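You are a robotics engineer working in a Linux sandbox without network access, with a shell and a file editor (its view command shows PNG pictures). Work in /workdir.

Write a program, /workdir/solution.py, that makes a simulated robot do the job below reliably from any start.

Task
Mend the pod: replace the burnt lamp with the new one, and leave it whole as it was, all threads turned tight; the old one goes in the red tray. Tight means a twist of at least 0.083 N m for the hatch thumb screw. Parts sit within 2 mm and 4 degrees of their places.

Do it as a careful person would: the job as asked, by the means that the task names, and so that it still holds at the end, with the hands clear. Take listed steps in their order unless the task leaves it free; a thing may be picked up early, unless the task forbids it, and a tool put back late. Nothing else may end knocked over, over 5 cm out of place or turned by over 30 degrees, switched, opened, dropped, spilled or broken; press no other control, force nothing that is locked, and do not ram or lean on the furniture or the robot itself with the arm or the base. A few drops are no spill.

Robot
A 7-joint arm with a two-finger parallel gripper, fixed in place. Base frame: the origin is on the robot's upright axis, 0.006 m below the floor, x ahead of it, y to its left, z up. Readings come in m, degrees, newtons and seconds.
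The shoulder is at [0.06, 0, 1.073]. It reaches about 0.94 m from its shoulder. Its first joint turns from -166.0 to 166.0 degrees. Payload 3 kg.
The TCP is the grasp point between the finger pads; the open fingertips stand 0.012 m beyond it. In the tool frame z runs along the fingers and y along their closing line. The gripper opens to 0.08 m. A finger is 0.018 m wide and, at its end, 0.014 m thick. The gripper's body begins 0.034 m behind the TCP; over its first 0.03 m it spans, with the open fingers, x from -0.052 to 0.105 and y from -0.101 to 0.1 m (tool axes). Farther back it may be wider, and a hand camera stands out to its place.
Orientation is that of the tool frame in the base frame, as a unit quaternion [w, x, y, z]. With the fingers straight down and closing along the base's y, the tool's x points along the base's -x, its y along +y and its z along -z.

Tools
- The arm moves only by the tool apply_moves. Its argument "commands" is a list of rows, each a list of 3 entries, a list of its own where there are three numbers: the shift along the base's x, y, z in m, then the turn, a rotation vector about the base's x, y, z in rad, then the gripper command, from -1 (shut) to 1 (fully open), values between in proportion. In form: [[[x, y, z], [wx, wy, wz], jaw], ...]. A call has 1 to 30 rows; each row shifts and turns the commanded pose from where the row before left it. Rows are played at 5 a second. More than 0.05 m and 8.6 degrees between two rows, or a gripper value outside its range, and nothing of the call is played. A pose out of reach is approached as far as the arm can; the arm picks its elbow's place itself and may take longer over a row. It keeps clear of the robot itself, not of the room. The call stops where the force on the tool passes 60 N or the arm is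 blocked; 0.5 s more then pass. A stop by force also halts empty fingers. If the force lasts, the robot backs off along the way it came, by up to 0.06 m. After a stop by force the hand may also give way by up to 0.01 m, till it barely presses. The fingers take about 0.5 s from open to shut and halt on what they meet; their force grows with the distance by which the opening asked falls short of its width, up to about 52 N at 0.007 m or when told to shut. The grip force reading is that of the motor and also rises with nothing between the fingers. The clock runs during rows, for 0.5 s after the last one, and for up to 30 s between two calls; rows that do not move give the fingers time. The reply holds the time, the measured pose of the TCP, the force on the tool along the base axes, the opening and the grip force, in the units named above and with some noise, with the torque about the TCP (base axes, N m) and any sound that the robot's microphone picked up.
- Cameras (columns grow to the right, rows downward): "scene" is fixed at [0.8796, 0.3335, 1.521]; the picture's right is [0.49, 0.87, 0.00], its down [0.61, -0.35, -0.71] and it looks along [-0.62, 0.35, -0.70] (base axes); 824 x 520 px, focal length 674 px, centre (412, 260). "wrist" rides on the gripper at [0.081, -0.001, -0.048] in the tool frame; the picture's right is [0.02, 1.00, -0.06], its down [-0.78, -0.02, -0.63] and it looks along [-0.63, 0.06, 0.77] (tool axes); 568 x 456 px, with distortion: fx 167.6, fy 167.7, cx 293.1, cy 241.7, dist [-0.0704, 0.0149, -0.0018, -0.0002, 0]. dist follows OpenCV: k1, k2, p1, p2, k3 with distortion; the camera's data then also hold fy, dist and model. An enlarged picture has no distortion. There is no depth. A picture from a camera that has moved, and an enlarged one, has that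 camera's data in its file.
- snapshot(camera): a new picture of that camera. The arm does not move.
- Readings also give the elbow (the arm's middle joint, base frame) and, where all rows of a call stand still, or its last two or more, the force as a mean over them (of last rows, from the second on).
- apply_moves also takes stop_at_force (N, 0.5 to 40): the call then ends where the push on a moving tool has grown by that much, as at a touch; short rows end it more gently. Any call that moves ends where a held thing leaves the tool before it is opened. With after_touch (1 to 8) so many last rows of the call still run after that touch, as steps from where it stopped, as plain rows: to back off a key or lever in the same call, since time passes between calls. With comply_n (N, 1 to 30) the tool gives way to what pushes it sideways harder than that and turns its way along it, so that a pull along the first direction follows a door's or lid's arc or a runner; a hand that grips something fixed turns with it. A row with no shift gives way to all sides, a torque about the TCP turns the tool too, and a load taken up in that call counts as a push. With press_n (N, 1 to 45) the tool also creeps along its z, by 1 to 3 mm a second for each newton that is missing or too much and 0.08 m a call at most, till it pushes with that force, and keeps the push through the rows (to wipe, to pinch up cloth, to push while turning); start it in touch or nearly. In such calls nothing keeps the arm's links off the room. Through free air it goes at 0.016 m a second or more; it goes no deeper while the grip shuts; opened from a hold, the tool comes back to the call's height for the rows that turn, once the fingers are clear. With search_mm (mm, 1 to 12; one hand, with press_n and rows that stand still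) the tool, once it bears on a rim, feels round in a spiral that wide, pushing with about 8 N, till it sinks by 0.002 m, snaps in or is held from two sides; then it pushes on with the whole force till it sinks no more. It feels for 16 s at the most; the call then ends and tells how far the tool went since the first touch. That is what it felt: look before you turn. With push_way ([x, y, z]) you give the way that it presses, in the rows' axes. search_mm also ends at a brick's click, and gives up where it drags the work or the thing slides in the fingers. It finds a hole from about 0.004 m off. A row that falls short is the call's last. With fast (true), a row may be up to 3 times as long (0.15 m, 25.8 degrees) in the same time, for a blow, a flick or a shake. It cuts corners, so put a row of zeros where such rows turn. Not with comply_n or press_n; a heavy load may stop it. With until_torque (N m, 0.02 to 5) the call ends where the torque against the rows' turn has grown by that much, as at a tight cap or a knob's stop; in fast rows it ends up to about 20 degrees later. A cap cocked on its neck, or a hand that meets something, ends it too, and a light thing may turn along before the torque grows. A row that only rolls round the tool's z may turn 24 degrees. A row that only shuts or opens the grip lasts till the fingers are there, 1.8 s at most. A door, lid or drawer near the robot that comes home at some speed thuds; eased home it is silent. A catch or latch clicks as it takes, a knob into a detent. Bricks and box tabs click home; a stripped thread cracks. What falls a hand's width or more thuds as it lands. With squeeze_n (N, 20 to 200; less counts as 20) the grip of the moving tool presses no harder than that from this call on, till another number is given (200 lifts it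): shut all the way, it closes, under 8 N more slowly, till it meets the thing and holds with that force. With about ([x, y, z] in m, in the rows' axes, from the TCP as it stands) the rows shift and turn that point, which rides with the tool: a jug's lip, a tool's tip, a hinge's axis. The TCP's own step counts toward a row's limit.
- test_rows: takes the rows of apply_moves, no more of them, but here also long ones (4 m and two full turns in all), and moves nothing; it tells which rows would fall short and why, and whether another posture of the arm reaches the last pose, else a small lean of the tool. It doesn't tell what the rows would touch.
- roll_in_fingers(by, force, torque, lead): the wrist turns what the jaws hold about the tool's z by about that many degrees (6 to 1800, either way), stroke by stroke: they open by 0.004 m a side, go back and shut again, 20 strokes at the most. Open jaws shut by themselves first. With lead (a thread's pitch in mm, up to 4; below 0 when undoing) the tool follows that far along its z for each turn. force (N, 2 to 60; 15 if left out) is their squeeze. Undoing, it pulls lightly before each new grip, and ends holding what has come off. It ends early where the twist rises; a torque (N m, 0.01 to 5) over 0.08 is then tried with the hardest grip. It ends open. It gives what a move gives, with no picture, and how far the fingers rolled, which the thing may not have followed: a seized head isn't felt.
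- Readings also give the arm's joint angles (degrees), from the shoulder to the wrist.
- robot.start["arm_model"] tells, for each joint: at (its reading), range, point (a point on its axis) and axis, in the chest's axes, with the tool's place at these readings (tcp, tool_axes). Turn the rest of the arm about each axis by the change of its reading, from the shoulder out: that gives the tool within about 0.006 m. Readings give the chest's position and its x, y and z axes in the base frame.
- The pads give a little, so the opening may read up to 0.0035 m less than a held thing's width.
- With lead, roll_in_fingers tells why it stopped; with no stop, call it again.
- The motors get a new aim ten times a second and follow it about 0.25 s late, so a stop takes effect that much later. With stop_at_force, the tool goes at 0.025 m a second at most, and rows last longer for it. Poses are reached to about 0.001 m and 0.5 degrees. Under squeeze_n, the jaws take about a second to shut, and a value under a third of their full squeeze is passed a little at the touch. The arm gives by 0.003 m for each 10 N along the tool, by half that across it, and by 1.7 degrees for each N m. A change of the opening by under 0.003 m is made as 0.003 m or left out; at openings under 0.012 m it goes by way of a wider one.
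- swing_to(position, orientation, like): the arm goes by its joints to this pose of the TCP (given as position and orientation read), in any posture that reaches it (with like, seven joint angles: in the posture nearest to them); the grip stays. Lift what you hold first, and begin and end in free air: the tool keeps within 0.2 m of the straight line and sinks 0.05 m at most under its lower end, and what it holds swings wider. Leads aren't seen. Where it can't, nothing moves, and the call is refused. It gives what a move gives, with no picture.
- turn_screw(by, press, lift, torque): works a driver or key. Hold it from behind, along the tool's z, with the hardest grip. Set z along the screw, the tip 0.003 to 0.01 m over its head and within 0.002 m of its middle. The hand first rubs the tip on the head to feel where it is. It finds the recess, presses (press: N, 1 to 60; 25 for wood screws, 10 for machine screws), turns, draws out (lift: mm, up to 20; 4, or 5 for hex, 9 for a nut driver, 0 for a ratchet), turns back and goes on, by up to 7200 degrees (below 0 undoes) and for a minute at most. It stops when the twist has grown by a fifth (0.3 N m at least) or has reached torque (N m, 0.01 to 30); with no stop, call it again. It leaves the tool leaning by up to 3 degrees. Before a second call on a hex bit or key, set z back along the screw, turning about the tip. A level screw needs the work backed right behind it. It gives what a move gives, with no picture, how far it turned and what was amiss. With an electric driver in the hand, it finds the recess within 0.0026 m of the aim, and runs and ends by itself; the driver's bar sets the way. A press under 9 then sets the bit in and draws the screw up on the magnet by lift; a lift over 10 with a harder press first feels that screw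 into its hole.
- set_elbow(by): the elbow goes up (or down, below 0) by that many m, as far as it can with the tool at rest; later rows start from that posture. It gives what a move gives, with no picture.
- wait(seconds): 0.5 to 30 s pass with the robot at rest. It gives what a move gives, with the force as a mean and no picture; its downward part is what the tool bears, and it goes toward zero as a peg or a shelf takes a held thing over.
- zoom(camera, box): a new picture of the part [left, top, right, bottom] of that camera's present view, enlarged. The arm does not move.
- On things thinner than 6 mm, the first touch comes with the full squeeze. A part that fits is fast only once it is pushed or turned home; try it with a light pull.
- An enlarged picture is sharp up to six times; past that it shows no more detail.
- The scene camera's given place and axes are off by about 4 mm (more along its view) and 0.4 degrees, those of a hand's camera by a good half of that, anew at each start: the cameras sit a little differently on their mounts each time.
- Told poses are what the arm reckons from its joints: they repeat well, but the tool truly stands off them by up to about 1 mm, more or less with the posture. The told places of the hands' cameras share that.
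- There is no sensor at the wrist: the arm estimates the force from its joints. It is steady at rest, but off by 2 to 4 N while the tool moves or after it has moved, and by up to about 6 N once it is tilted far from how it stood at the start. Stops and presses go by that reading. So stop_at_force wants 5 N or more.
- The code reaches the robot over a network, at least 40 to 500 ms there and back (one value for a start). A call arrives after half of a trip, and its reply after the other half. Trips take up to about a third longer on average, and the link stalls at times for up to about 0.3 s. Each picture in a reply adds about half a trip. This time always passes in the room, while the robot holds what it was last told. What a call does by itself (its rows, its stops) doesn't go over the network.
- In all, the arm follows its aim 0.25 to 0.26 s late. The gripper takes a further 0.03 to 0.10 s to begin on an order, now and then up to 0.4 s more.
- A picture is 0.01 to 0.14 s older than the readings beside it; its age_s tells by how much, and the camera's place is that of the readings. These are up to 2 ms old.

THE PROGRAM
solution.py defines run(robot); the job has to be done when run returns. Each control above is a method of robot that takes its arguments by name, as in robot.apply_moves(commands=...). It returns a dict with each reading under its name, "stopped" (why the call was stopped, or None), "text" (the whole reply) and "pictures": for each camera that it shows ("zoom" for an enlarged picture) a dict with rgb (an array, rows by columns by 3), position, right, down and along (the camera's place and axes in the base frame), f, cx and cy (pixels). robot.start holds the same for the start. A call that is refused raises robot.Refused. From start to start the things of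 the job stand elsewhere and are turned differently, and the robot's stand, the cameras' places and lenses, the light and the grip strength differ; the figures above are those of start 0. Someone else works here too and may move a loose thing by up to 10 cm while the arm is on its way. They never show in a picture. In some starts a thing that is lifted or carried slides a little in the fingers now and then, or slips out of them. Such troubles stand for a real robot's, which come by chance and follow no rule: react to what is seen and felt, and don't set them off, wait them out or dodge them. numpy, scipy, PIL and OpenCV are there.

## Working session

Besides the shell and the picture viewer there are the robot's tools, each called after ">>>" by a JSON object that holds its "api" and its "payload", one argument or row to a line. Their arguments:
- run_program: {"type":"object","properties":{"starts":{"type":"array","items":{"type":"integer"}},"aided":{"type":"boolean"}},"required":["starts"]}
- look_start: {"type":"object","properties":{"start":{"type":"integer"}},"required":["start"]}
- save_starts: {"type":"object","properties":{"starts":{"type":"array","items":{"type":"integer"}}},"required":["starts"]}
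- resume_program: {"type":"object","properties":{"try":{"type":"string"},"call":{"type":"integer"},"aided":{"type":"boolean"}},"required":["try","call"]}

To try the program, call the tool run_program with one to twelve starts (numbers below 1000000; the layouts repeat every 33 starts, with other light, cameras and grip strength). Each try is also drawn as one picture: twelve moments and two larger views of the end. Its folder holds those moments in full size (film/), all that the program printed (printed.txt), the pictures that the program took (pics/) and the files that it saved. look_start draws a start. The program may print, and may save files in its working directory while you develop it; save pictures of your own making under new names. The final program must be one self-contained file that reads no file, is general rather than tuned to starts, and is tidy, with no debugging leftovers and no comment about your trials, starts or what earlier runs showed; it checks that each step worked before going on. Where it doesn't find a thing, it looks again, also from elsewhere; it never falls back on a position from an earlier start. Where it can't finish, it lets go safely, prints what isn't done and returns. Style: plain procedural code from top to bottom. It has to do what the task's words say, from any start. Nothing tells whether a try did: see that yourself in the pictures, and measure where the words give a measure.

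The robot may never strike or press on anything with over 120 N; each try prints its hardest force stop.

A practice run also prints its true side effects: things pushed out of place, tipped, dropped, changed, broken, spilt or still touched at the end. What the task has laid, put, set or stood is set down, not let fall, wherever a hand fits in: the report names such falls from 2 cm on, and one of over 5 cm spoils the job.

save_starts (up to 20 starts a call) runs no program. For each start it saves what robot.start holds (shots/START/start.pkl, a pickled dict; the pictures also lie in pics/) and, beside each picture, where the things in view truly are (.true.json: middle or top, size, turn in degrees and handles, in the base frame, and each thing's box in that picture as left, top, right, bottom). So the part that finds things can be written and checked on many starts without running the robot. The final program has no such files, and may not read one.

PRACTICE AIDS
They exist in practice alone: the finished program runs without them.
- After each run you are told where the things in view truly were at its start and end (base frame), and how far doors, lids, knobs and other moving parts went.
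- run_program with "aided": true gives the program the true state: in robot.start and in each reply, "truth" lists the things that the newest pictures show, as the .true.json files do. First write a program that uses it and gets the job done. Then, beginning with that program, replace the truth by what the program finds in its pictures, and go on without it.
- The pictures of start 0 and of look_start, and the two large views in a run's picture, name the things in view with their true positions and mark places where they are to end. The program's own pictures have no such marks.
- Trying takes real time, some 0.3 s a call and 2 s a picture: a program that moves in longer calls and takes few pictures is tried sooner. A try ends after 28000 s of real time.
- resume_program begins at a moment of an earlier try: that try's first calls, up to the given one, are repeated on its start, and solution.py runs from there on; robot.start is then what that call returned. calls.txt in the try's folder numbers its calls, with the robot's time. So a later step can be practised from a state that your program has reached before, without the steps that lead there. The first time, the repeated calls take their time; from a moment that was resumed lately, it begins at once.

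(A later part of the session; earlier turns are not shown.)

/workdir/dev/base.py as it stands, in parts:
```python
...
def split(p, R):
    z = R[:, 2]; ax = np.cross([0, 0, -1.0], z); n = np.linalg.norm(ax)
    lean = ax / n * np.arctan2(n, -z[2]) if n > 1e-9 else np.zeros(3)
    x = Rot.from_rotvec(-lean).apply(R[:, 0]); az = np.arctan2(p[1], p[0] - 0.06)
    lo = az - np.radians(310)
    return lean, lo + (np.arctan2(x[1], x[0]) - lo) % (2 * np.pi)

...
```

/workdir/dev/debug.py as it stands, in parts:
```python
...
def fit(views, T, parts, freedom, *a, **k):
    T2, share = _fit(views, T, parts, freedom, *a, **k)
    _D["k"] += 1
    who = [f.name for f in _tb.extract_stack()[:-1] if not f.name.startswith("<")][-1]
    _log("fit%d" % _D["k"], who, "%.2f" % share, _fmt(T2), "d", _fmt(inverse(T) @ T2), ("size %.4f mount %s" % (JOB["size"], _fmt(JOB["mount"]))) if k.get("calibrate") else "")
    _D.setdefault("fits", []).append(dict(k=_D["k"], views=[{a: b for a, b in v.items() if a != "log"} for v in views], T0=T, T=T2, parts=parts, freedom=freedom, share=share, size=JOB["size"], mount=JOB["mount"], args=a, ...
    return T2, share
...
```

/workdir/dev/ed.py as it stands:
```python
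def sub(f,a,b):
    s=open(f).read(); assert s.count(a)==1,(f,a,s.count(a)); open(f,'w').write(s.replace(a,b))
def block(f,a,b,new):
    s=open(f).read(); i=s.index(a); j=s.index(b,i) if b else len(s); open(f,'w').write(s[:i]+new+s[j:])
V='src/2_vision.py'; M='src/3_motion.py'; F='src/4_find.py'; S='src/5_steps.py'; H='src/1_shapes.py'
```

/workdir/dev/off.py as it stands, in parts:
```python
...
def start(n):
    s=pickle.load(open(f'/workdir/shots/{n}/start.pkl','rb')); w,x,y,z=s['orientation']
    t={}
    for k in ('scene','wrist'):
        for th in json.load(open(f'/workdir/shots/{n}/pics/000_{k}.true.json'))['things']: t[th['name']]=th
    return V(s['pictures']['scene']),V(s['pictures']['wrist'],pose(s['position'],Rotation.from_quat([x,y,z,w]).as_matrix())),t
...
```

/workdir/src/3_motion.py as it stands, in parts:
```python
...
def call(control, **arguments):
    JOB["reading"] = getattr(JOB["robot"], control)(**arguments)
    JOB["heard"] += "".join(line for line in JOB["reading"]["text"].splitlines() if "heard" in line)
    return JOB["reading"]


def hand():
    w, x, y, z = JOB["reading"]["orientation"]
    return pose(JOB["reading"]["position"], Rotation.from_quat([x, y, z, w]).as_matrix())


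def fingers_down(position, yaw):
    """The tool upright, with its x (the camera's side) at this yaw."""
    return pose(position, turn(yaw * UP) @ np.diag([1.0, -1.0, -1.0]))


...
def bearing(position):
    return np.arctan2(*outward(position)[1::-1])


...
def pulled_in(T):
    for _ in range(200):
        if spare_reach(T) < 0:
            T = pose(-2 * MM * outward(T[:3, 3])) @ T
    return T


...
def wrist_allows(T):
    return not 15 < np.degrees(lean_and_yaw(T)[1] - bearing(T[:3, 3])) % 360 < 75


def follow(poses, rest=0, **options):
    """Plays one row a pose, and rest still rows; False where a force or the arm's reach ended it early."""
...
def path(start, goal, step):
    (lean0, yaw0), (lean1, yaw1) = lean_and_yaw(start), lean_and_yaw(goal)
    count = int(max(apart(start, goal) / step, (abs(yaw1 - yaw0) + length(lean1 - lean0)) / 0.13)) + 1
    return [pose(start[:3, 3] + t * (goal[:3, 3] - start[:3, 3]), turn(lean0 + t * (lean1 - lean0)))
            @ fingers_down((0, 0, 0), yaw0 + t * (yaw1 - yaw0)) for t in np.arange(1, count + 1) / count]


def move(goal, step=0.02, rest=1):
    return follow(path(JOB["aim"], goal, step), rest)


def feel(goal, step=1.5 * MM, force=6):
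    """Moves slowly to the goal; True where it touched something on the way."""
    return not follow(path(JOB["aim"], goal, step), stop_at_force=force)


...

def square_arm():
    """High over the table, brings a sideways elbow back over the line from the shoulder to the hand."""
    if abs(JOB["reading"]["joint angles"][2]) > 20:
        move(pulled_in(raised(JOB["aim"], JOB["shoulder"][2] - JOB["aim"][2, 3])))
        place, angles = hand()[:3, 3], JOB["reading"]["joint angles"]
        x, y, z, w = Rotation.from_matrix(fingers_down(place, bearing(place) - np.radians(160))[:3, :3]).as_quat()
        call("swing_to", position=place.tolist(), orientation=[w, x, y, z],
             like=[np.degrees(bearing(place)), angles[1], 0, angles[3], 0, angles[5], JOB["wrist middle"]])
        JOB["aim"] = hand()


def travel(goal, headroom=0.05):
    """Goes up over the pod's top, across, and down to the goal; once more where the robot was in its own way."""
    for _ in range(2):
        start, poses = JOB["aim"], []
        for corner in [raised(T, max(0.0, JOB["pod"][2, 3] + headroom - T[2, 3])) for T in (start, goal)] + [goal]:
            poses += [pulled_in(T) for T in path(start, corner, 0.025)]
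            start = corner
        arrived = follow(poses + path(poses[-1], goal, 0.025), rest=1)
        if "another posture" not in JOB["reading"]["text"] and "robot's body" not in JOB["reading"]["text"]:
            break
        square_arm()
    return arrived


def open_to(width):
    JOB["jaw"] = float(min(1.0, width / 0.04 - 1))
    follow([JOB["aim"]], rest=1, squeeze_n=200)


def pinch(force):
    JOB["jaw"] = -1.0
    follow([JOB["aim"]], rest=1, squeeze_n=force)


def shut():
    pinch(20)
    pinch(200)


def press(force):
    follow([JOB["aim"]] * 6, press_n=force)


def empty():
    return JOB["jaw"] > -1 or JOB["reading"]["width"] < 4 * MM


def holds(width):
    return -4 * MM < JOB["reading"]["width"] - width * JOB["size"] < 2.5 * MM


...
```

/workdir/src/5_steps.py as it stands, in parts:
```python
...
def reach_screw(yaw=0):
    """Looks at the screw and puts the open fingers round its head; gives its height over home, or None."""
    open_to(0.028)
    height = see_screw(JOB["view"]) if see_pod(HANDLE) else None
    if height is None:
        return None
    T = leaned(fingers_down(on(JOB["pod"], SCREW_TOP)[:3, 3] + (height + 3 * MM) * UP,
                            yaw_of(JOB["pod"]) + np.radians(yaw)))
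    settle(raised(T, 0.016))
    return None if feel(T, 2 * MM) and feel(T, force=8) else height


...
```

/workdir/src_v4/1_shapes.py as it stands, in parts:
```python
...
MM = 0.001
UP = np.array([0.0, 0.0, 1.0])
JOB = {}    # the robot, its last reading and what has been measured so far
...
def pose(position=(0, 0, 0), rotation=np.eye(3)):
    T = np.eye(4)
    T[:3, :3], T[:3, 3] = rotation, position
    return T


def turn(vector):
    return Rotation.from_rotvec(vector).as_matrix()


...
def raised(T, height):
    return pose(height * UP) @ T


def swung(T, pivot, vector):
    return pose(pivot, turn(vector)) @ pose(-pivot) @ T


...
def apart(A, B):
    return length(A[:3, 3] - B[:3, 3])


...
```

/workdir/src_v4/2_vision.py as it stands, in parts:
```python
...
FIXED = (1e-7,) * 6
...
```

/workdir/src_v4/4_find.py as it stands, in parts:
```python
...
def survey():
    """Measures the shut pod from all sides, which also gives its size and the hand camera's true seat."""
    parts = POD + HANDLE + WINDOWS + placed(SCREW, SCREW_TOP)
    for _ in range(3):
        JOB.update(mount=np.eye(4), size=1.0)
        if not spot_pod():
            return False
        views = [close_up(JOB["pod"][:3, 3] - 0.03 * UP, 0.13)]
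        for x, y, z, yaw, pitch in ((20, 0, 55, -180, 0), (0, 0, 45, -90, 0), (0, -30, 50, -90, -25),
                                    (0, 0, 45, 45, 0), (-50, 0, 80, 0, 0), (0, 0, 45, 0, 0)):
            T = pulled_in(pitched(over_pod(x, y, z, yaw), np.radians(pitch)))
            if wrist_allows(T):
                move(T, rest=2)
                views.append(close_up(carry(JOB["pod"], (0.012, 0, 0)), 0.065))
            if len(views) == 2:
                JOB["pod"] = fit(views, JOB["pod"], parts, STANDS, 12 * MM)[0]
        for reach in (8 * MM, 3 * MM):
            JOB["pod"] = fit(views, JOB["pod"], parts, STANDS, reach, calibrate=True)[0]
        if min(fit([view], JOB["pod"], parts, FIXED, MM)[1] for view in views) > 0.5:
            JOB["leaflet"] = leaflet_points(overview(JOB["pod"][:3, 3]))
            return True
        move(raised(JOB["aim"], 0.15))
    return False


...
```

>>> {"api": "save_starts", "payload": {
  "starts": [3301,3334,3367,3400,3433,3466,3499,3532,3565,3598,3322,3355,3388,3421,3454,3487,3520,3553,3586,3619]
}}

```text
shots/3301: start.pkl, pics/000_scene.true.json, pics/000_wrist.true.json
shots/3334: start.pkl, pics/000_scene.true.json, pics/000_wrist.true.json
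shots/3367: start.pkl, pics/000_scene.true.json, pics/000_wrist.true.json
shots/3400: start.pkl, pics/000_scene.true.json, pics/000_wrist.true.json
shots/3433: start.pkl, pics/000_scene.true.json, pics/000_wrist.true.json
shots/3466: start.pkl, pics/000_scene.true.json, pics/000_wrist.true.json
shots/3499: start.pkl, pics/000_scene.true.json, pics/000_wrist.true.json
shots/3532: start.pkl, pics/000_scene.true.json, pics/000_wrist.true.json
shots/3565: start.pkl, pics/000_scene.true.json, pics/000_wrist.true.json
shots/3598: start.pkl, pics/000_scene.true.json, pics/000_wrist.true.json
shots/3322: start.pkl, pics/000_scene.true.json, pics/000_wrist.true.json
shots/3355: start.pkl, pics/000_scene.true.json, pics/000_wrist.true.json
shots/3388: start.pkl, pics/000_scene.true.json, pics/000_wrist.true.json
shots/3421: start.pkl, pics/000_scene.true.json, pics/000_wrist.true.json
shots/3454: start.pkl, pics/000_scene.true.json, pics/000_wrist.true.json
shots/3487: start.pkl, pics/000_scene.true.json, pics/000_wrist.true.json
shots/3520: start.pkl, pics/000_scene.true.json, pics/000_wrist.true.json
shots/3553: start.pkl, pics/000_scene.true.json, pics/000_wrist.true.json
shots/3586: start.pkl, pics/000_scene.true.json, pics/000_wrist.true.json
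shots/3619: start.pkl, pics/000_scene.true.json, pics/000_wrist.true.json
```

>>> {"api": "save_starts", "payload": {
  "starts": [3327,3360,3393,3426,3459,3492,3525,3331,3364,3397,3430,3463,3496,3529,3332,3365,3398,3431,3464,3497]
}}

```text
shots/3327: start.pkl, pics/000_scene.true.json, pics/000_wrist.true.json
shots/3360: start.pkl, pics/000_scene.true.json, pics/000_wrist.true.json
shots/3393: start.pkl, pics/000_scene.true.json, pics/000_wrist.true.json
shots/3426: start.pkl, pics/000_scene.true.json, pics/000_wrist.true.json
shots/3459: start.pkl, pics/000_scene.true.json, pics/000_wrist.true.json
shots/3492: start.pkl, pics/000_scene.true.json, pics/000_wrist.true.json
shots/3525: start.pkl, pics/000_scene.true.json, pics/000_wrist.true.json
shots/3331: start.pkl, pics/000_scene.true.json, pics/000_wrist.true.json
shots/3364: start.pkl, pics/000_scene.true.json, pics/000_wrist.true.json
shots/3397: start.pkl, pics/000_scene.true.json, pics/000_wrist.true.json
shots/3430: start.pkl, pics/000_scene.true.json, pics/000_wrist.true.json
shots/3463: start.pkl, pics/000_scene.true.json, pics/000_wrist.true.json
shots/3496: start.pkl, pics/000_scene.true.json, pics/000_wrist.true.json
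shots/3529: start.pkl, pics/000_scene.true.json, pics/000_wrist.true.json
shots/3332: start.pkl, pics/000_scene.true.json, pics/000_wrist.true.json
shots/3365: start.pkl, pics/000_scene.true.json, pics/000_wrist.true.json
shots/3398: start.pkl, pics/000_scene.true.json, pics/000_wrist.true.json
shots/3431: start.pkl, pics/000_scene.true.json, pics/000_wrist.true.json
shots/3464: start.pkl, pics/000_scene.true.json, pics/000_wrist.true.json
shots/3497: start.pkl, pics/000_scene.true.json, pics/000_wrist.true.json
```

```bash
cd /workdir && python -c "
import pickle,glob,numpy as np
rows=[]
for f in glob.glob('shots/*/start.pkl'):
    s=pickle.load(open(f,'rb')); n=int(f.split('/')[1]); p=np.array(s['position'])-[0.06,0,0]
    rows.append((round(np.degrees(np.arctan2(p[1],p[0]))),round(np.hypot(p[0],p[1]),2),n,n%33,np.round(s['joint angles']).astype(int).tolist(),np.round(s['elbow'],2).tolist()))
print(len(rows))
for r in sorted(rows)[::-1][:32]: print(*r)
print()
for r in sorted(rows,key=lambda r:r[1])[:8]: print(*r)
"
```

```text
95
123 0.44 3393 27 [54, -41, 61, 136, 37, 71, 93] [-0.1, -0.1, 1.34]
121 0.44 319 22 [53, -40, 60, 137, 36, 69, 92] [-0.1, -0.09, 1.34]
119 0.53 3454 22 [102, -1, 18, 124, 1, 58, 119] [0.02, 0.07, 1.39]
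118 0.51 3598 1 [114, -6, 3, 126, 0, 60, 117] [0.04, 0.04, 1.4]
118 0.42 67 1 [52, -44, 55, 136, 36, 76, 88] [-0.11, -0.1, 1.33]
115 0.48 18 18 [104, -11, 11, 133, 2, 58, 113] [0.04, 0.02, 1.4]
114 0.54 3529 31 [113, 1, 1, 125, 0, 54, 114] [0.02, 0.08, 1.39]
113 0.51 700000 4 [82, -10, 30, 124, 6, 65, 109] [0.02, 0.02, 1.4]
113 0.51 23 23 [82, -9, 30, 126, 5, 61, 109] [0.02, 0.03, 1.4]
113 0.48 800000 14 [98, -12, 15, 131, 3, 60, 111] [0.04, 0.01, 1.4]
111 0.52 3619 22 [61, -7, 49, 125, 6, 60, 107] [0.01, 0.05, 1.39]
111 0.48 1 1 [82, -15, 28, 129, 8, 64, 105] [0.02, -0.0, 1.4]
111 0.47 3430 31 [81, -16, 28, 129, 8, 66, 104] [0.02, -0.01, 1.4]
110 0.51 22 22 [43, -9, 65, 130, 10, 54, 102] [-0.0, 0.04, 1.39]
109 0.4 3364 31 [96, -23, 14, 151, 7, 52, 104] [0.05, -0.05, 1.4]
105 0.5 3553 22 [55, -14, 47, 126, 11, 64, 96] [-0.0, 0.02, 1.39]
103 0.51 3586 22 [42, -18, 56, 120, 15, 71, 91] [-0.02, 0.02, 1.39]
103 0.48 3459 27 [49, -15, 52, 134, 14, 56, 92] [-0.01, 0.02, 1.39]
102 0.45 3426 27 [63, -22, 35, 131, 14, 68, 91] [-0.01, -0.03, 1.39]
101 0.4 3463 31 [62, -30, 38, 147, 21, 59, 85] [-0.03, -0.06, 1.38]
100 0.4 55 22 [61, -30, 38, 149, 22, 57, 84] [-0.03, -0.06, 1.38]
99 0.49 14 14 [53, -15, 44, 128, 11, 63, 90] [0.0, 0.02, 1.39]
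97 0.49 3322 22 [32, -17, 62, 130, 18, 59, 84] [-0.02, 0.03, 1.39]
97 0.44 3466 1 [50, -22, 46, 141, 19, 56, 83] [-0.03, -0.01, 1.39]
96 0.42 75 9 [59, -25, 35, 144, 17, 59, 83] [-0.02, -0.04, 1.39]
95 0.55 3525 27 [92, -1, 2, 117, 0, 64, 94] [0.05, 0.08, 1.39]
94 0.53 3334 1 [77, -3, 17, 120, 1, 63, 93] [0.05, 0.06, 1.39]
91 0.45 8 8 [62, -20, 27, 136, 10, 63, 82] [0.01, -0.02, 1.4]
90 0.47 3360 27 [61, -16, 28, 134, 8, 60, 84] [0.02, 0.01, 1.4]
89 0.55 34 1 [87, -1, 2, 117, 0, 64, 89] [0.06, 0.08, 1.39]
89 0.49 10 10 [66, -10, 23, 132, 4, 58, 86] [0.04, 0.03, 1.4]
89 0.38 1000 10 [73, -27, 16, 153, 9, 54, 82] [0.02, -0.06, 1.39]

25 0.32 4 4 [64, -50, -35, 156, -28, 70, 49] [0.02, -0.2, 1.33]
67 0.35 3400 1 [66, -34, 1, 155, 0, 59, 67] [0.02, -0.1, 1.38]
33 0.35 15 15 [32, -37, 1, 148, 1, 69, 32] [-0.05, -0.06, 1.37]
20 0.35 28 28 [20, -36, 0, 149, 0, 68, 20] [-0.05, -0.04, 1.38]
11 0.36 81 15 [11, -30, 0, 156, 0, 54, 11] [-0.03, -0.02, 1.39]
84 0.36 0 0 [76, -33, 7, 151, 5, 62, 80] [0.02, -0.1, 1.38]
84 0.37 2 2 [76, -31, 8, 151, 4, 59, 80] [0.03, -0.09, 1.39]
78 0.37 31 31 [77, -32, 1, 150, 1, 61, 78] [0.04, -0.09, 1.39]
```

```bash
cd /workdir && python - <<'E'
exec(open('/workdir/dev/ed.py').read())
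block(M,'def square_arm():','def open_to(width):','''def travel(goal, headroom=0.05):
    """Goes up over the pod's top, across, and down to the goal."""
    height = JOB["pod"][2, 3] + headroom
    start, poses = JOB["aim"], []
    for corner in [raised(T, max(0.0, height - T[2, 3])) for T in (start, goal)] + [goal]:
        poses += [pulled_in(T) for T in path(start, corner, 0.025)]
        start = corner
    return follow(poses + path(poses[-1], goal, 0.025), rest=1)


def swing(*angles):
    """Takes the arm by its joints to these readings."""
    model = JOB["robot"].start["arm_model"]
    T = pose(model["tcp"], np.transpose(model["tool_axes"]))
    for k in reversed(range(7)):
        T = swung(T, np.array(model["point"][k]), np.radians(angles[k] - model["at"][k]) * np.array(model["axis"][k]))
    x, y, z, w = Rotation.from_matrix(T[:3, :3]).as_quat().tolist()
    call("swing_to", position=(T[:3, 3] + JOB["reading"]["chest position"]).tolist(), orientation=[w, x, y, z],
         like=[float(angle) for angle in angles])
    JOB["aim"] = hand()


def unhook_arm(facing):
    """Takes a forearm that lies behind the robot's mast away from it, straight up, and round to the front."""
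    for degrees, radius in (135, 0.48), (160, 0.46):
        move(fingers_down(JOB["shoulder"] + radius * turn(np.radians(degrees) * UP)[:, 0], np.radians(degrees - 160)))
    for shoulder, elbow, wrist in (-30, 140, 70), (-40, 100, 110), (-25, 50, 100), (-15, 35, 10):
        swing(160, shoulder, 15, elbow, 0, wrist, -20)
    for shoulder, elbow, wrist in (-15, 35, 10), (-15, 85, 30):
        swing(facing, shoulder, 0, elbow, 0, wrist, -20)


def square_arm():
    """Brings an elbow that stands out sideways into line with the shoulder and the hand."""
    if abs(JOB["reading"]["joint angles"][2]) > 20:
        ready = min(90, np.degrees(bearing(hand()[:3, 3]))), -10, 0, 125, 0, 65, -20
        try:
            swing(*ready)
        except JOB["robot"].Refused:
            unhook_arm(ready[0])
            swing(*ready)


''')
sub(F,'''            if wrist_allows(T):
                move(T, rest=2)
                views''','''            if wrist_allows(T) and move(T, rest=2):
                views''')
sub(F,'''        if min(fit([view], JOB["pod"], parts, FIXED, MM)[1] for view in views) > 0.5:''','''        if len(views) > 3 and min(fit([view], JOB["pod"], parts, FIXED, MM)[1] for view in views) > 0.5:''')
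sub(S,'''    return None if feel(T, 2 * MM) and feel(T, force=8) else height
''','''    blocked = feel(T, 2 * MM) and feel(T, force=8)
    return None if blocked or apart(hand(), T) > 3 * MM else height
''')
E
INJ='{"stop":"undo_screw"}' python dev/build.py
```

```text
(no output)
```

>>> {"api": "run_program", "payload": {
  "starts": [319,67,3393,3586,3322,3466,4,1,3454,3364,700000,3463],
  "aided": true
}}

```text
start 319: the program ran to its end; ended at 66 s after 30 calls; force stops 0; side effects: none; picture: runs/046_start319/film.png
truly, at the start (base frame, m): pod hatch middle [0.212, 0.732, 0.821], turned -7.0 degrees; new lamp middle [0.417, 0.566, 0.752], turned -146.0 degrees; hatch thumb screw middle [0.249, 0.727, 0.828], turned 73.0 degrees; red tray top [0.001, 0.739, 0.759], turned -29.0 degrees
truly, at the end (base frame, m): pod hatch middle [0.212, 0.732, 0.821], turned -7.0 degrees; new lamp middle [0.417, 0.566, 0.752], turned -146.0 degrees; hatch thumb screw middle [0.249, 0.727, 0.828], turned 73.0 degrees; red tray top [0.001, 0.739, 0.759], turned -29.0 degrees; engine pod middle [0.208, 0.732, 0.791], turned -7.0 degrees; engine pod board middle [0.211, 0.7, 0.758], turned 0.0 degrees; engine pod leaflet middle [0.242, 0.989, 0.878], turned -1.0 degrees; red tray middle [0.001, 0.739, 0.764], turned -29.0 degrees
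Not done: undo the thumb screw; take the hatch off; put the burnt lamp in the red tray; fit the new lamp; put the hatch back; tighten the thumb screw
calls 29 sim 66 cpu 7

start 67: the program ran to its end; ended at 22 s after 11 calls; force stops 0; side effects: none; picture: runs/046_start67/film.png
truly, at the start (base frame, m): pod hatch middle [0.224, 0.686, 0.818], turned -12.0 degrees; new lamp middle [0.372, 0.694, 0.755], turned 135.0 degrees; hatch thumb screw middle [0.262, 0.678, 0.824], turned -12.0 degrees; red tray top [-0.01, 0.717, 0.753], turned -101.0 degrees
truly, at the end (base frame, m): pod hatch middle [0.224, 0.686, 0.818], turned -12.0 degrees; new lamp middle [0.372, 0.694, 0.755], turned 135.0 degrees; hatch thumb screw middle [0.262, 0.678, 0.824], turned -12.0 degrees; red tray top [-0.01, 0.717, 0.753], turned -101.0 degrees
The robot refused a call: it found no way there; nothing moved
Not done: find the pod; undo the thumb screw; take the hatch off; put the burnt lamp in the red tray; fit the new lamp; put the hatch back; tighten the thumb screw
calls 9 sim 22 cpu 0

start 3393: the program ran to its end; ended at 62 s after 30 calls; force stops 0; side effects: none; picture: runs/046_start3393/film.png
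truly, at the start (base frame, m): pod hatch middle [0.217, 0.688, 0.816], turned 12.0 degrees; new lamp middle [0.396, 0.757, 0.756], turned -165.0 degrees; hatch thumb screw middle [0.253, 0.696, 0.823], turned 12.0 degrees; red tray top [-0.003, 0.738, 0.754], turned 139.0 degrees
truly, at the end (base frame, m): pod hatch middle [0.217, 0.688, 0.816], turned 12.0 degrees; new lamp middle [0.396, 0.757, 0.756], turned -165.0 degrees; hatch thumb screw middle [0.253, 0.696, 0.823], turned 12.0 degrees; red tray top [-0.003, 0.738, 0.754], turned 139.0 degrees; engine pod middle [0.212, 0.688, 0.786], turned 12.0 degrees; engine pod board middle [0.208, 0.689, 0.752], turned -3.0 degrees; engine pod leaflet middle [0.291, 0.958, 0.873], turned -16.0 degrees; red tray middle [-0.003, 0.738, 0.757], turned 139.0 degrees
Not done: undo the thumb screw; take the hatch off; put the burnt lamp in the red tray; fit the new lamp; put the hatch back; tighten the thumb screw
calls 29 sim 62 cpu 7

start 3586: the program ran to its end; ended at 44 s after 21 calls; force stops 0; side effects: none; picture: runs/046_start3586/film.png
truly, at the start (base frame, m): pod hatch middle [0.212, 0.732, 0.821], turned -7.0 degrees; new lamp middle [0.417, 0.566, 0.752], turned -146.0 degrees; hatch thumb screw middle [0.249, 0.727, 0.828], turned 73.0 degrees; red tray top [0.001, 0.739, 0.759], turned -29.0 degrees; red tray middle [0.001, 0.739, 0.764], turned -29.0 degrees
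truly, at the end (base frame, m): pod hatch middle [0.212, 0.732, 0.821], turned -7.0 degrees; new lamp middle [0.417, 0.566, 0.752], turned -146.0 degrees; hatch thumb screw middle [0.249, 0.727, 0.828], turned 73.0 degrees; red tray top [0.001, 0.739, 0.759], turned -29.0 degrees; engine pod middle [0.208, 0.732, 0.791], turned -7.0 degrees; engine pod board middle [0.211, 0.7, 0.758], turned 0.0 degrees; engine pod leaflet middle [0.242, 0.989, 0.878], turned -1.0 degrees; red tray middle [0.001, 0.739, 0.764], turned -29.0 degrees
Not done: undo the thumb screw; take the hatch off; put the burnt lamp in the red tray; fit the new lamp; put the hatch back; tighten the thumb screw
calls 21 sim 44 cpu 7

start 3322: the program ran to its end; ended at 40 s after 21 calls; force stops 0; side effects: none; picture: runs/046_start3322/film.png
truly, at the start (base frame, m): pod hatch middle [0.212, 0.732, 0.821], turned -7.0 degrees; new lamp middle [0.417, 0.566, 0.752], turned -146.0 degrees; hatch thumb screw middle [0.249, 0.727, 0.828], turned 73.0 degrees; red tray top [0.001, 0.739, 0.759], turned -29.0 degrees; red tray middle [0.001, 0.739, 0.764], turned -29.0 degrees; engine pod middle [0.208, 0.732, 0.791], turned -7.0 degrees; engine pod board middle [0.211, 0.7, 0.758], turned 0.0 degrees
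truly, at the end (base frame, m): pod hatch middle [0.212, 0.732, 0.821], turned -7.0 degrees; new lamp middle [0.417, 0.566, 0.752], turned -146.0 degrees; hatch thumb screw middle [0.249, 0.727, 0.828], turned 73.0 degrees; red tray top [0.001, 0.739, 0.759], turned -29.0 degrees; engine pod middle [0.208, 0.732, 0.791], turned -7.0 degrees; engine pod board middle [0.211, 0.7, 0.758], turned 0.0 degrees; engine pod leaflet middle [0.242, 0.989, 0.878], turned -1.0 degrees; red tray middle [0.001, 0.739, 0.764], turned -29.0 degrees
Not done: undo the thumb screw; take the hatch off; put the burnt lamp in the red tray; fit the new lamp; put the hatch back; tighten the thumb screw
calls 21 sim 40 cpu 7

start 3466: the program ran to its end; ended at 50 s after 21 calls; force stops 0; side effects: none; picture: runs/046_start3466/film.png
truly, at the start (base frame, m): pod hatch middle [0.225, 0.686, 0.818], turned -12.0 degrees; new lamp middle [0.372, 0.694, 0.755], turned 135.0 degrees; hatch thumb screw middle [0.262, 0.678, 0.824], turned -12.0 degrees; red tray top [-0.01, 0.717, 0.753], turned -101.0 degrees; red tray middle [-0.01, 0.717, 0.757], turned -101.0 degrees; engine pod middle [0.22, 0.687, 0.787], turned -12.0 degrees; engine pod board middle [0.212, 0.672, 0.751], turned 2.0 degrees
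truly, at the end (base frame, m): pod hatch middle [0.225, 0.686, 0.818], turned -12.0 degrees; new lamp middle [0.372, 0.694, 0.755], turned 135.0 degrees; hatch thumb screw middle [0.262, 0.678, 0.824], turned -12.0 degrees; red tray top [-0.01, 0.717, 0.753], turned -101.0 degrees; engine pod middle [0.22, 0.687, 0.787], turned -12.0 degrees; engine pod board middle [0.212, 0.672, 0.751], turned 2.0 degrees; engine pod leaflet middle [0.186, 0.967, 0.873], turned 13.0 degrees; red tray middle [-0.01, 0.717, 0.757], turned -101.0 degrees
Not done: undo the thumb screw; take the hatch off; put the burnt lamp in the red tray; fit the new lamp; put the hatch back; tighten the thumb screw
calls 21 sim 49 cpu 7

start 4: the program ran to its end; ended at 88 s after 38 calls; force stops 0; side effects: none; picture: runs/046_start4/film.png
truly, at the start (base frame, m): pod hatch middle [0.306, 0.699, 0.823], turned -23.0 degrees; new lamp middle [0.505, 0.597, 0.761], turned -76.0 degrees; hatch thumb screw middle [0.341, 0.684, 0.829], turned -23.0 degrees; red tray top [0.096, 0.772, 0.759], turned 20.0 degrees
truly, at the end (base frame, m): pod hatch middle [0.306, 0.699, 0.823], turned -23.0 degrees; new lamp middle [0.505, 0.597, 0.761], turned -76.0 degrees; hatch thumb screw middle [0.341, 0.684, 0.829], turned -23.0 degrees; red tray top [0.096, 0.772, 0.759], turned 20.0 degrees; engine pod middle [0.302, 0.701, 0.792], turned -23.0 degrees; engine pod leaflet middle [0.378, 0.928, 0.879], turned -7.0 degrees; engine pod board middle [0.317, 0.696, 0.757], turned -6.0 degrees; red tray middle [0.096, 0.772, 0.763], turned 20.0 degrees
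Not done: undo the thumb screw; take the hatch off; put the burnt lamp in the red tray; fit the new lamp; put the hatch back; tighten the thumb screw
calls 38 sim 88 cpu 14

start 1: the program ran to its end; ended at 47 s after 21 calls; force stops 0; side effects: none; picture: runs/046_start1/film.png
truly, at the start (base frame, m): pod hatch middle [0.224, 0.686, 0.818], turned -12.0 degrees; new lamp middle [0.372, 0.694, 0.755], turned 135.0 degrees; hatch thumb screw middle [0.262, 0.678, 0.824], turned -12.0 degrees; red tray top [-0.01, 0.717, 0.753], turned -101.0 degrees; red tray middle [-0.01, 0.717, 0.757], turned -101.0 degrees
truly, at the end (base frame, m): pod hatch middle [0.224, 0.686, 0.818], turned -12.0 degrees; new lamp middle [0.372, 0.694, 0.755], turned 135.0 degrees; hatch thumb screw middle [0.262, 0.678, 0.824], turned -12.0 degrees; red tray top [-0.01, 0.717, 0.753], turned -101.0 degrees; engine pod middle [0.22, 0.687, 0.787], turned -12.0 degrees; engine pod board middle [0.212, 0.672, 0.751], turned 2.0 degrees; engine pod leaflet middle [0.185, 0.967, 0.873], turned 13.0 degrees; red tray middle [-0.01, 0.717, 0.757], turned -101.0 degrees
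Not done: undo the thumb screw; take the hatch off; put the burnt lamp in the red tray; fit the new lamp; put the hatch back; tighten the thumb screw
calls 21 sim 46 cpu 7

start 3454: the program ran to its end; ended at 39 s after 20 calls; force stops 0; side effects: none; picture: runs/046_start3454/film.png
truly, at the start (base frame, m): pod hatch middle [0.212, 0.732, 0.821], turned -7.0 degrees; new lamp middle [0.417, 0.566, 0.752], turned -146.0 degrees; hatch thumb screw middle [0.249, 0.727, 0.828], turned 73.0 degrees; red tray top [0.001, 0.739, 0.759], turned -29.0 degrees; red tray middle [0.001, 0.739, 0.764], turned -29.0 degrees
truly, at the end (base frame, m): pod hatch middle [0.212, 0.732, 0.821], turned -7.0 degrees; new lamp middle [0.417, 0.566, 0.752], turned -146.0 degrees; hatch thumb screw middle [0.249, 0.727, 0.828], turned 73.0 degrees; red tray top [0.001, 0.739, 0.759], turned -29.0 degrees; engine pod middle [0.208, 0.732, 0.791], turned -7.0 degrees; engine pod board middle [0.211, 0.7, 0.758], turned 0.0 degrees; engine pod leaflet middle [0.242, 0.989, 0.878], turned -1.0 degrees; red tray middle [0.001, 0.739, 0.764], turned -29.0 degrees
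Not done: undo the thumb screw; take the hatch off; put the burnt lamp in the red tray; fit the new lamp; put the hatch back; tighten the thumb screw
calls 20 sim 39 cpu 7

start 3364: the program ran to its end; ended at 46 s after 20 calls; force stops 0; side effects: none; picture: runs/046_start3364/film.png
truly, at the start (base frame, m): pod hatch middle [0.228, 0.664, 0.816], turned -2.0 degrees; new lamp middle [0.379, 0.591, 0.757], turned 36.0 degrees; hatch thumb screw middle [0.265, 0.663, 0.824], turned -13.0 degrees; red tray top [-0.014, 0.692, 0.754], turned -157.0 degrees; red tray middle [-0.014, 0.692, 0.758], turned -157.0 degrees
truly, at the end (base frame, m): pod hatch middle [0.228, 0.664, 0.816], turned -2.0 degrees; new lamp middle [0.379, 0.591, 0.757], turned 36.0 degrees; hatch thumb screw middle [0.265, 0.663, 0.824], turned -13.0 degrees; red tray top [-0.014, 0.692, 0.754], turned -157.0 degrees; engine pod middle [0.224, 0.665, 0.786], turned -2.0 degrees; engine pod board middle [0.238, 0.659, 0.753], turned 4.0 degrees; engine pod leaflet middle [0.102, 0.97, 0.874], turned 11.0 degrees; red tray middle [-0.014, 0.692, 0.758], turned -157.0 degrees
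Not done: undo the thumb screw; take the hatch off; put the burnt lamp in the red tray; fit the new lamp; put the hatch back; tighten the thumb screw
calls 20 sim 46 cpu 7

start 700000: the program ran to its end; ended at 48 s after 21 calls; force stops 0; side effects: none; picture: runs/046_start700000/film.png
truly, at the start (base frame, m): pod hatch middle [0.306, 0.699, 0.823], turned -23.0 degrees; new lamp middle [0.505, 0.597, 0.761], turned -76.0 degrees; hatch thumb screw middle [0.342, 0.684, 0.829], turned -23.0 degrees; red tray top [0.096, 0.772, 0.759], turned 20.0 degrees
truly, at the end (base frame, m): pod hatch middle [0.306, 0.699, 0.823], turned -23.0 degrees; new lamp middle [0.505, 0.597, 0.761], turned -76.0 degrees; hatch thumb screw middle [0.342, 0.684, 0.829], turned -23.0 degrees; red tray top [0.096, 0.772, 0.759], turned 20.0 degrees; engine pod middle [0.302, 0.701, 0.792], turned -23.0 degrees; engine pod leaflet middle [0.378, 0.928, 0.879], turned -7.0 degrees; engine pod board middle [0.317, 0.696, 0.757], turned -6.0 degrees; red tray middle [0.096, 0.772, 0.763], turned 20.0 degrees
Not done: undo the thumb screw; take the hatch off; put the burnt lamp in the red tray; fit the new lamp; put the hatch back; tighten the thumb screw
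calls 21 sim 48 cpu 7

start 3463: the program ran to its end; ended at 41 s after 21 calls; force stops 0; side effects: none; picture: runs/046_start3463/film.png
truly, at the start (base frame, m): pod hatch middle [0.228, 0.664, 0.816], turned -2.0 degrees; new lamp middle [0.379, 0.591, 0.757], turned 36.0 degrees; hatch thumb screw middle [0.265, 0.663, 0.824], turned -13.0 degrees; red tray top [-0.014, 0.692, 0.754], turned -157.0 degrees; red tray middle [-0.014, 0.692, 0.758], turned -157.0 degrees; engine pod middle [0.224, 0.665, 0.786], turned -2.0 degrees
truly, at the end (base frame, m): pod hatch middle [0.228, 0.664, 0.816], turned -2.0 degrees; new lamp middle [0.379, 0.591, 0.757], turned 36.0 degrees; hatch thumb screw middle [0.265, 0.663, 0.824], turned -13.0 degrees; red tray top [-0.014, 0.692, 0.754], turned -157.0 degrees; engine pod middle [0.224, 0.665, 0.786], turned -2.0 degrees; engine pod board middle [0.238, 0.659, 0.753], turned 4.0 degrees; engine pod leaflet middle [0.102, 0.97, 0.874], turned 11.0 degrees; red tray middle [-0.014, 0.692, 0.758], turned -157.0 degrees
Not done: undo the thumb screw; take the hatch off; put the burnt lamp in the red tray; fit the new lamp; put the hatch back; tighten the thumb screw
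calls 21 sim 41 cpu 7
```

```bash
cd /workdir && dev/lg 046_start67 . NEVER TRUE; cat runs/046_start67/calls.txt; dev/lg 046_start319 . '> survey' TRUE; dev/lg 046_start4 . NEVER TRUE; grep -h "fit[0-9]* survey" runs/046*/log.txt | awk '{print $3}' | sort -n | head -20 | tr '\n' ' '
```

```text
 #2 appl[22] t6 [-279.3 338.4 1072.5|-25.0 -0.2 0.0] F [0.0 0.9 -1.4] T [-0.05 0.03 -0.02] w80.0 q3=56 q7=-35 
 #3 appl[12] t9 [-371.3 155.9 1072.5|-0.2] F [-0.1 0.7 -1.6] T [-0.18 0.02 -0.03] w80.0 q3=58 q7=-42 
 #4 swin[[-0.3291980746738798 0.04096567299455176 1.120987226030319] [-0.06132017678129603 0.9914403681582038 0.11308879237938294 0.022288053840762437] [160.0 -30.0 15.0 140.0 0.0 70.0 -20.0]] t11 [-3
 #5 swin[[-0.2261355258437523 -0.019220863259293834 1.4332699458557268] [-0.09989217221152066 0.9876700572346222 0.10694283568994706 -0.055611526391703296] [160.0 -40.0 15.0 100.0 0.0 110.0 -20.0]] t1
 #6 swin[[-0.2037308842493581 -0.042667342178010624 1.7232996602205375] [-0.15121705639661923 0.8794239502557107 0.13039400210327826 -0.4321392388882005] [160.0 -25.0 15.0 50.0 0.0 100.0 -20.0]] t15 [
 #7 swin[[-0.032699522473774306 -0.05425384650132936 2.0090959912579693] [0.2213541827271325 -0.25659164638262166 -0.06525481678176649 0.9385653209460901] [160.0 -15.0 15.0 35.0 0.0 10.0 -20.0]] t18 [
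 #8 swin[[0.05986776611710678 0.07898808479458493 2.0119141744762574] [0.791264289641614 -0.21200322624690224 0.14845459895323365 0.5540006209820447] [90.0 -15.0 0.0 35.0 0.0 10.0 -20.0]] t21 [60.2 78
 > stand_clear #8
 #9 appl[8] t22 [60.3 76.4 2013.9|67.2 28.0 -11.2] F [-2.7 -9.7 -5.3] T [-0.59 0.38 -0.8] w80.0 q3=0 q7=-20 ['out of reach approached as far as the arm can: row 1 (row 1: the arm ']
 < stand_clear None
1 0.1 s snapshot
2 5.5 s apply_moves
3 8.6 s apply_moves
4 11.2 s swing_to
5 13.2 s swing_to
6 15.4 s swing_to
7 18.4 s swing_to
8 21.3 s swing_to
9 22.3 s apply_moves
 #2 appl[22] t6 [-280.2 339.6 1072.5|-24.7] F [1.1 0.0 -0.9] T [0.11 0.03 0.0] w80.1 q3=55 q7=-35 
 #3 appl[12] t9 [-372.6 157.0 1072.6|0.3 0.1 0.1] F [1.2 -0.4 -0.7] T [0.01 0.24 0.07] w80.1 q3=58 q7=-42 
 #4 swin[[-0.329020305861644 0.04132791210367929 1.1206117114012655] [-0.06132472701011101 0.9914501968803012 0.11297941842093223 0.0223927661626548] [160.0 -30.0 15.0 140.0 0.0 70.0 -20.0]] t11 [-329
 #5 swin[[-0.22600261747387052 -0.01889334856707553 1.4329238293602866] [-0.09990754807741109 0.9876816703796679 0.10686393161414157 -0.05552927113835479] [160.0 -40.0 15.0 100.0 0.0 110.0 -20.0]] t13
 #6 swin[[-0.20355968399005808 -0.04235304803156009 1.7229633980274435] [-0.15124367175727113 0.8794593276013649 0.13033934531253344 -0.43207441247062317] [160.0 -25.0 15.0 50.0 0.0 100.0 -20.0]] t16 
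 #7 swin[[-0.032762010589028764 -0.05383987608573774 2.008877579788687] [0.22134688960961968 -0.2566889729219263 -0.06522039825244624 0.9385428201697703] [160.0 -15.0 15.0 35.0 0.0 10.0 -20.0]] t19 [-
 #8 swin[[0.060161231913313566 0.07933273634655538 2.0116863718732834] [0.7912461960395016 -0.21205196113647115 0.14853343834326768 0.553986679194655] [90.0 -15.0 0.0 35.0 0.0 10.0 -20.0]] t22 [60.3 7
 #9 swin[[0.06011072474716785 0.5498743016600015 1.6588000313873583] [-0.5265166044455438 0.6275097069053769 -0.4394702752363099 -0.36861593856802327] [90.0 -15.0 0.0 85.0 0.0 30.0 -20.0]] t24 [59.7 5
 #10 swin[[0.060106156741406506 0.49731465418909504 1.1037316354156457] [4.566283590415177e-05 0.8191149044897127 -0.5736294680422455 6.746321067072075e-05] [90.0 -10.0 0.0 125.0 0.0 65.0 -20.0]] t26 
 > survey #10
 #2 swin[[0.5108253755862029 0.20974422876197943 1.103987061120356] [5.260785810904813e-06 -0.3823000198337533 0.9240382537158592 -2.1844484217016353e-05] [24.94203901217893 -10.0 0.0 125.0 0.0 65.0 -
 > survey #2
 > spot_pod #2
 < search ((0.8862 [281.8 687.1 838.0|-20.2]) (0.8657 [314.0 703.5 804.0|-25.0]))
 #4 appl[27] t14 pod[-1.1 18.8 190.5|-68.4 -0.0 0.2] F [-0.5 0.0 -0.6] T [0.16 -0.03 0.08] w80.2 q3=21 q7=-13 
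 < search ((0.8860 [309.0 702.0 828.7|-23.8]) (0.8859 [309.0 702.1 828.7|-23.8]))
 < spot_pod True
 #7 appl[18] t22 pod[20.3 -0.6 54.6|-179.9] F [-0.4 1.4 -1.1] T [-0.02 0.11 -0.09] w80.2 q3=1 q7=94 
 fit1 survey 0.48 [306.6 694.6 832.0|-22.9] d [1.8 -6.1 -0.9|1.1] 
 #9 appl[15] t26 pod[-0.5 -1.4 45.3|-90.2 0.2 0.3] F [0.4 -0.6 -1.9] T [0.12 0.1 0.05] w80.2 q3=17 q7=12 
 #11 appl[6] t29 pod[0.3 -31.2 49.9|-90.2 25.1 0.1] F [-0.4 1.1 -1.7] T [0.03 -0.04 -0.03] w80.2 q3=10 q7=23 
 #13 appl[24] t35 pod[-1.2 -0.9 45.4|45.1 0.3 0.2] F [-1.2 0.3 -1.5] T [0.23 -0.04 -0.14] w80.2 q3=41 q7=-114 
 #15 appl[9] t38 pod[-51.1 -0.6 80.8|-0.0 0.4 0.2] F [1.0 0.2 -0.1] T [0.07 0.07 -0.11] w80.2 q3=36 q7=-69 
 #17 appl[6] t41 pod[-0.8 -1.0 45.2|-0.0 0.4 0.2] F [-1.6 2.0 -0.2] T [-0.22 -0.1 -0.01] w80.2 q3=34 q7=-72 
 fit2 survey 0.79 [306.1 698.3 829.9|-22.8] d [-1.9 3.3 -2.1|0.1] size 1.0143 mount [3.4 -2.5 -1.6|-0.3 -0.2 0.2]
 fit3 survey 0.80 [306.1 698.3 829.9|-22.8] d [-0.0 -0.0 -0.0|-0.0] size 1.0143 mount [3.4 -2.5 -1.6|-0.3 -0.2 0.2]
 fit4 survey 0.87 [306.1 698.3 829.9|-22.8] d [-0.0 0.0 0.0|-0.0] 
 fit5 survey 0.84 [306.1 698.3 829.9|-22.8] d [0.0 0.0 -0.0|-0.0] 
 fit6 survey 0.86 [306.1 698.3 829.9|-22.8] d [-0.0 0.0 -0.0|-0.0] 
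 fit7 survey 0.47 [306.1 698.3 829.9|-22.8] d [0.0 -0.0 0.0|-0.0] 
 fit8 survey 0.87 [306.1 698.3 829.9|-22.8] d [-0.0 0.0 0.0|0.0] 
 fit9 survey 0.88 [306.1 698.3 829.9|-22.8] d [0.0 0.0 0.0|0.0] 
 fit10 survey 0.87 [306.1 698.3 829.9|-22.8] d [0.0 -0.0 -0.0|0.0] 
 #19 appl[9] t45 pod[1.1 -4.1 197.8|-0.2 0.4 0.2] F [-0.2 0.8 -0.8] T [0.06 -0.21 -0.03] w80.2 q3=38 q7=-75 
 > spot_pod #19
 < search ((0.8821 [280.5 685.3 838.0|-20.2]) (0.8543 [314.7 703.8 804.0|-24.0]))
 #21 appl[13] t53 pod[-1.9 19.8 191.1|-68.2 -0.0 0.2] F [0.6 0.4 -0.6] T [-0.12 0.03 -0.13] w80.2 q3=27 q7=-12 
 < search ((0.9267 [308.7 701.2 832.2|-23.6]) (0.9267 [308.7 701.2 832.2|-23.7]))
 < spot_pod True
 #24 appl[18] t60 pod[18.5 -0.2 55.5|-180.0 0.2 0.1] F [-0.5 1.2 -0.5] T [-0.14 0.04 0.05] w80.2 q3=6 q7=95 
 fit11 survey 0.52 [306.5 694.7 831.9|-22.9] d [0.9 -6.4 -1.5|0.7] 
 #26 appl[15] t65 pod[-0.0 -0.5 44.8|-89.9 0.3 0.1] F [1.2 0.5 -0.3] T [-0.15 0.06 0.02] w80.2 q3=21 q7=13 
 #28 appl[6] t67 pod[-0.7 -30.2 50.0|-90.1 25.4 0.2] F [0.6 2.5 -1.1] T [-0.18 0.14 -0.03] w80.2 q3=15 q7=28 
 #30 appl[24] t74 pod[-1.3 0.2 45.3|44.7 0.5 0.1] F [-1.1 -0.2 -1.3] T [0.19 -0.23 -0.13] w80.2 q3=45 q7=-112 
 #32 appl[9] t77 pod[-51.6 0.4 80.7|-0.0 0.4 0.2] F [0.2 0.0 -1.7] T [0.04 -0.22 -0.03] w80.2 q3=39 q7=-67 
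 #34 appl[6] t80 pod[-1.4 0.2 44.9|-0.0 0.4 0.2] F [-1.3 0.8 -1.3] T [-0.04 -0.22 -0.04] w80.2 q3=39 q7=-70 
 fit12 survey 0.84 [306.0 698.3 829.3|-22.5] d [-1.8 3.2 -2.6|0.5] size 1.0161 mount [2.7 -3.1 -1.2|-0.5 0.1 0.1]
 fit13 survey 0.84 [306.0 698.3 829.3|-22.5] d [-0.0 0.0 0.0|0.0] size 1.0161 mount [2.7 -3.1 -1.2|-0.5 0.1 0.1]
 fit14 survey 0.85 [306.0 698.3 829.3|-22.5] d [-0.0 -0.0 -0.0|0.0] 
 fit15 survey 0.76 [306.0 698.3 829.3|-22.5] d [-0.0 0.0 -0.0|-0.0] 
 fit16 survey 0.86 [306.0 698.3 829.3|-22.5] d [-0.0 0.0 0.0|-0.0] 
 fit17 survey 0.73 [306.0 698.3 829.3|-22.5] d [0.0 -0.0 0.0|-0.0] 
 fit18 survey 0.89 [306.0 698.3 829.3|-22.5] d [-0.0 -0.0 0.0|0.0] 
 fit19 survey 0.90 [306.0 698.3 829.3|-22.5] d [-0.0 0.0 -0.0|0.0] 
 fit20 survey 0.87 [306.0 698.3 829.3|-22.5] d [0.0 -0.0 -0.0|0.0] 
 #36 appl[15] t85 pod[-2.2 20.6 190.5|-67.1 0.3 0.0] F [-0.1 0.6 -1.1] T [0.12 -0.2 0.1] w80.2 q3=30 q7=-11 
 < leaflet_points arr(1380 3)
 < survey True
 > stand_clear #37
 #38 appl[7] t88 pod[-1.5 16.4 289.9|-66.9 0.2 -0.1] F [-0.4 1.8 -2.0] T [-0.27 -0.2 -0.04] w80.2 q3=30 q7=-14 
 < stand_clear None
0.36 0.41 0.45 0.47 0.47 0.48 0.49 0.49 0.51 0.52 0.53 0.56 0.57 0.60 0.64 0.65 0.72 0.72 0.72 0.73 
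```

```bash
cd /workdir && python - <<'E'
import glob,re,numpy as np
R=[]
for f in sorted(glob.glob('runs/0[234]*/log.txt')):
    cur=None
    for l in open(f):
        m=re.match(r'\s*fit\d+ survey (\S+)',l)
        if m and 'mount' in l: cur=[]; mt=l.split('size')[1].strip()
        elif m and cur is not None: cur.append(float(m[1]))
        elif cur: R.append((min(cur),round(np.mean(cur),2),cur,f.split('/')[1],mt)); cur=None
print(len(R))
for r in sorted(R)[:16]: print(*r)
E
```

```text
142
0.38 0.75 [0.8, 0.38, 0.82, 0.76, 0.74, 0.88, 0.84] 026_start38 1.0378 mount [1.2 0.9 4.1|0.6 0.1 -0.2]
0.41 0.77 [0.88, 0.74, 0.83, 0.41, 0.81, 0.92, 0.78] 026_start35 1.0064 mount [1.2 -3.8 0.8|0.0 -0.1 -0.0]
0.41 0.8 [0.88, 0.83, 0.85, 0.41, 0.82, 1.0, 0.83] 029_start45 1.0072 mount [2.3 -1.2 -1.6|-0.5 0.4 -0.1]
0.42 0.83 [0.87, 0.89, 0.91, 0.42, 0.88, 1.0, 0.86] 029_start47 1.0110 mount [-1.7 -0.1 -0.4|0.3 -0.0 -0.1]
0.42 0.84 [0.87, 0.91, 0.91, 0.42, 0.89, 1.0, 0.87] 027_start47 1.0112 mount [-1.7 -0.1 -0.3|0.3 -0.0 -0.1]
0.44 0.77 [0.85, 0.71, 0.82, 0.44, 0.77, 0.95, 0.83] 026_start38 1.0376 mount [1.4 0.7 4.2|0.3 0.1 -0.2]
0.47 0.81 [0.87, 0.84, 0.86, 0.47, 0.87, 0.88, 0.87] 046_start4 1.0143 mount [3.4 -2.5 -1.6|-0.3 -0.2 0.2]
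0.48 0.81 [0.87, 0.84, 0.85, 0.48, 0.83, 1.0, 0.82] 027_start45 1.0077 mount [2.3 -1.3 -1.7|-0.6 0.4 -0.1]
0.49 0.79 [0.82, 0.49, 0.83, 0.82, 0.77, 1.0, 0.81] 038_start315 1.0295 mount [0.4 -0.9 4.8|0.3 -0.1 0.3]
0.5 0.83 [0.77, 0.89, 0.91, 0.5, 0.88, 1.0, 0.86] 029_start47 1.0081 mount [-1.8 0.2 -0.3|0.2 -0.0 -0.1]
0.56 0.82 [0.84, 0.91, 0.85, 0.56, 0.82, 0.88, 0.85] 046_start700000 1.0169 mount [2.0 -2.4 -1.0|-0.3 -0.3 0.1]
0.56 0.83 [0.84, 0.56, 0.85, 0.82, 0.83, 1.0, 0.88] 030_start62 1.0102 mount [1.0 0.6 5.1|-0.0 -0.2 0.1]
0.57 0.81 [0.86, 0.57, 0.84, 0.82, 0.83, 0.96, 0.78] 026_start41 0.9674 mount [1.2 -2.2 5.0|-0.0 -0.1 -0.1]
0.57 0.82 [0.79, 0.57, 0.84, 0.88, 0.82, 1.0, 0.85] 025_start27 0.9954 mount [-0.9 -0.2 0.1|-0.0 0.1 -0.2]
0.59 0.77 [0.84, 0.59, 0.85, 0.83, 0.73, 0.82, 0.76] 027_start55 0.9896 mount [0.4 -0.9 -6.9|-0.1 0.1 0.0]
0.6 0.73 [0.84, 0.6, 0.64, 0.65, 0.77, 0.86, 0.73] 046_start3322 0.9873 mount [0.4 1.0 -3.1|0.1 -0.3 0.4]
```

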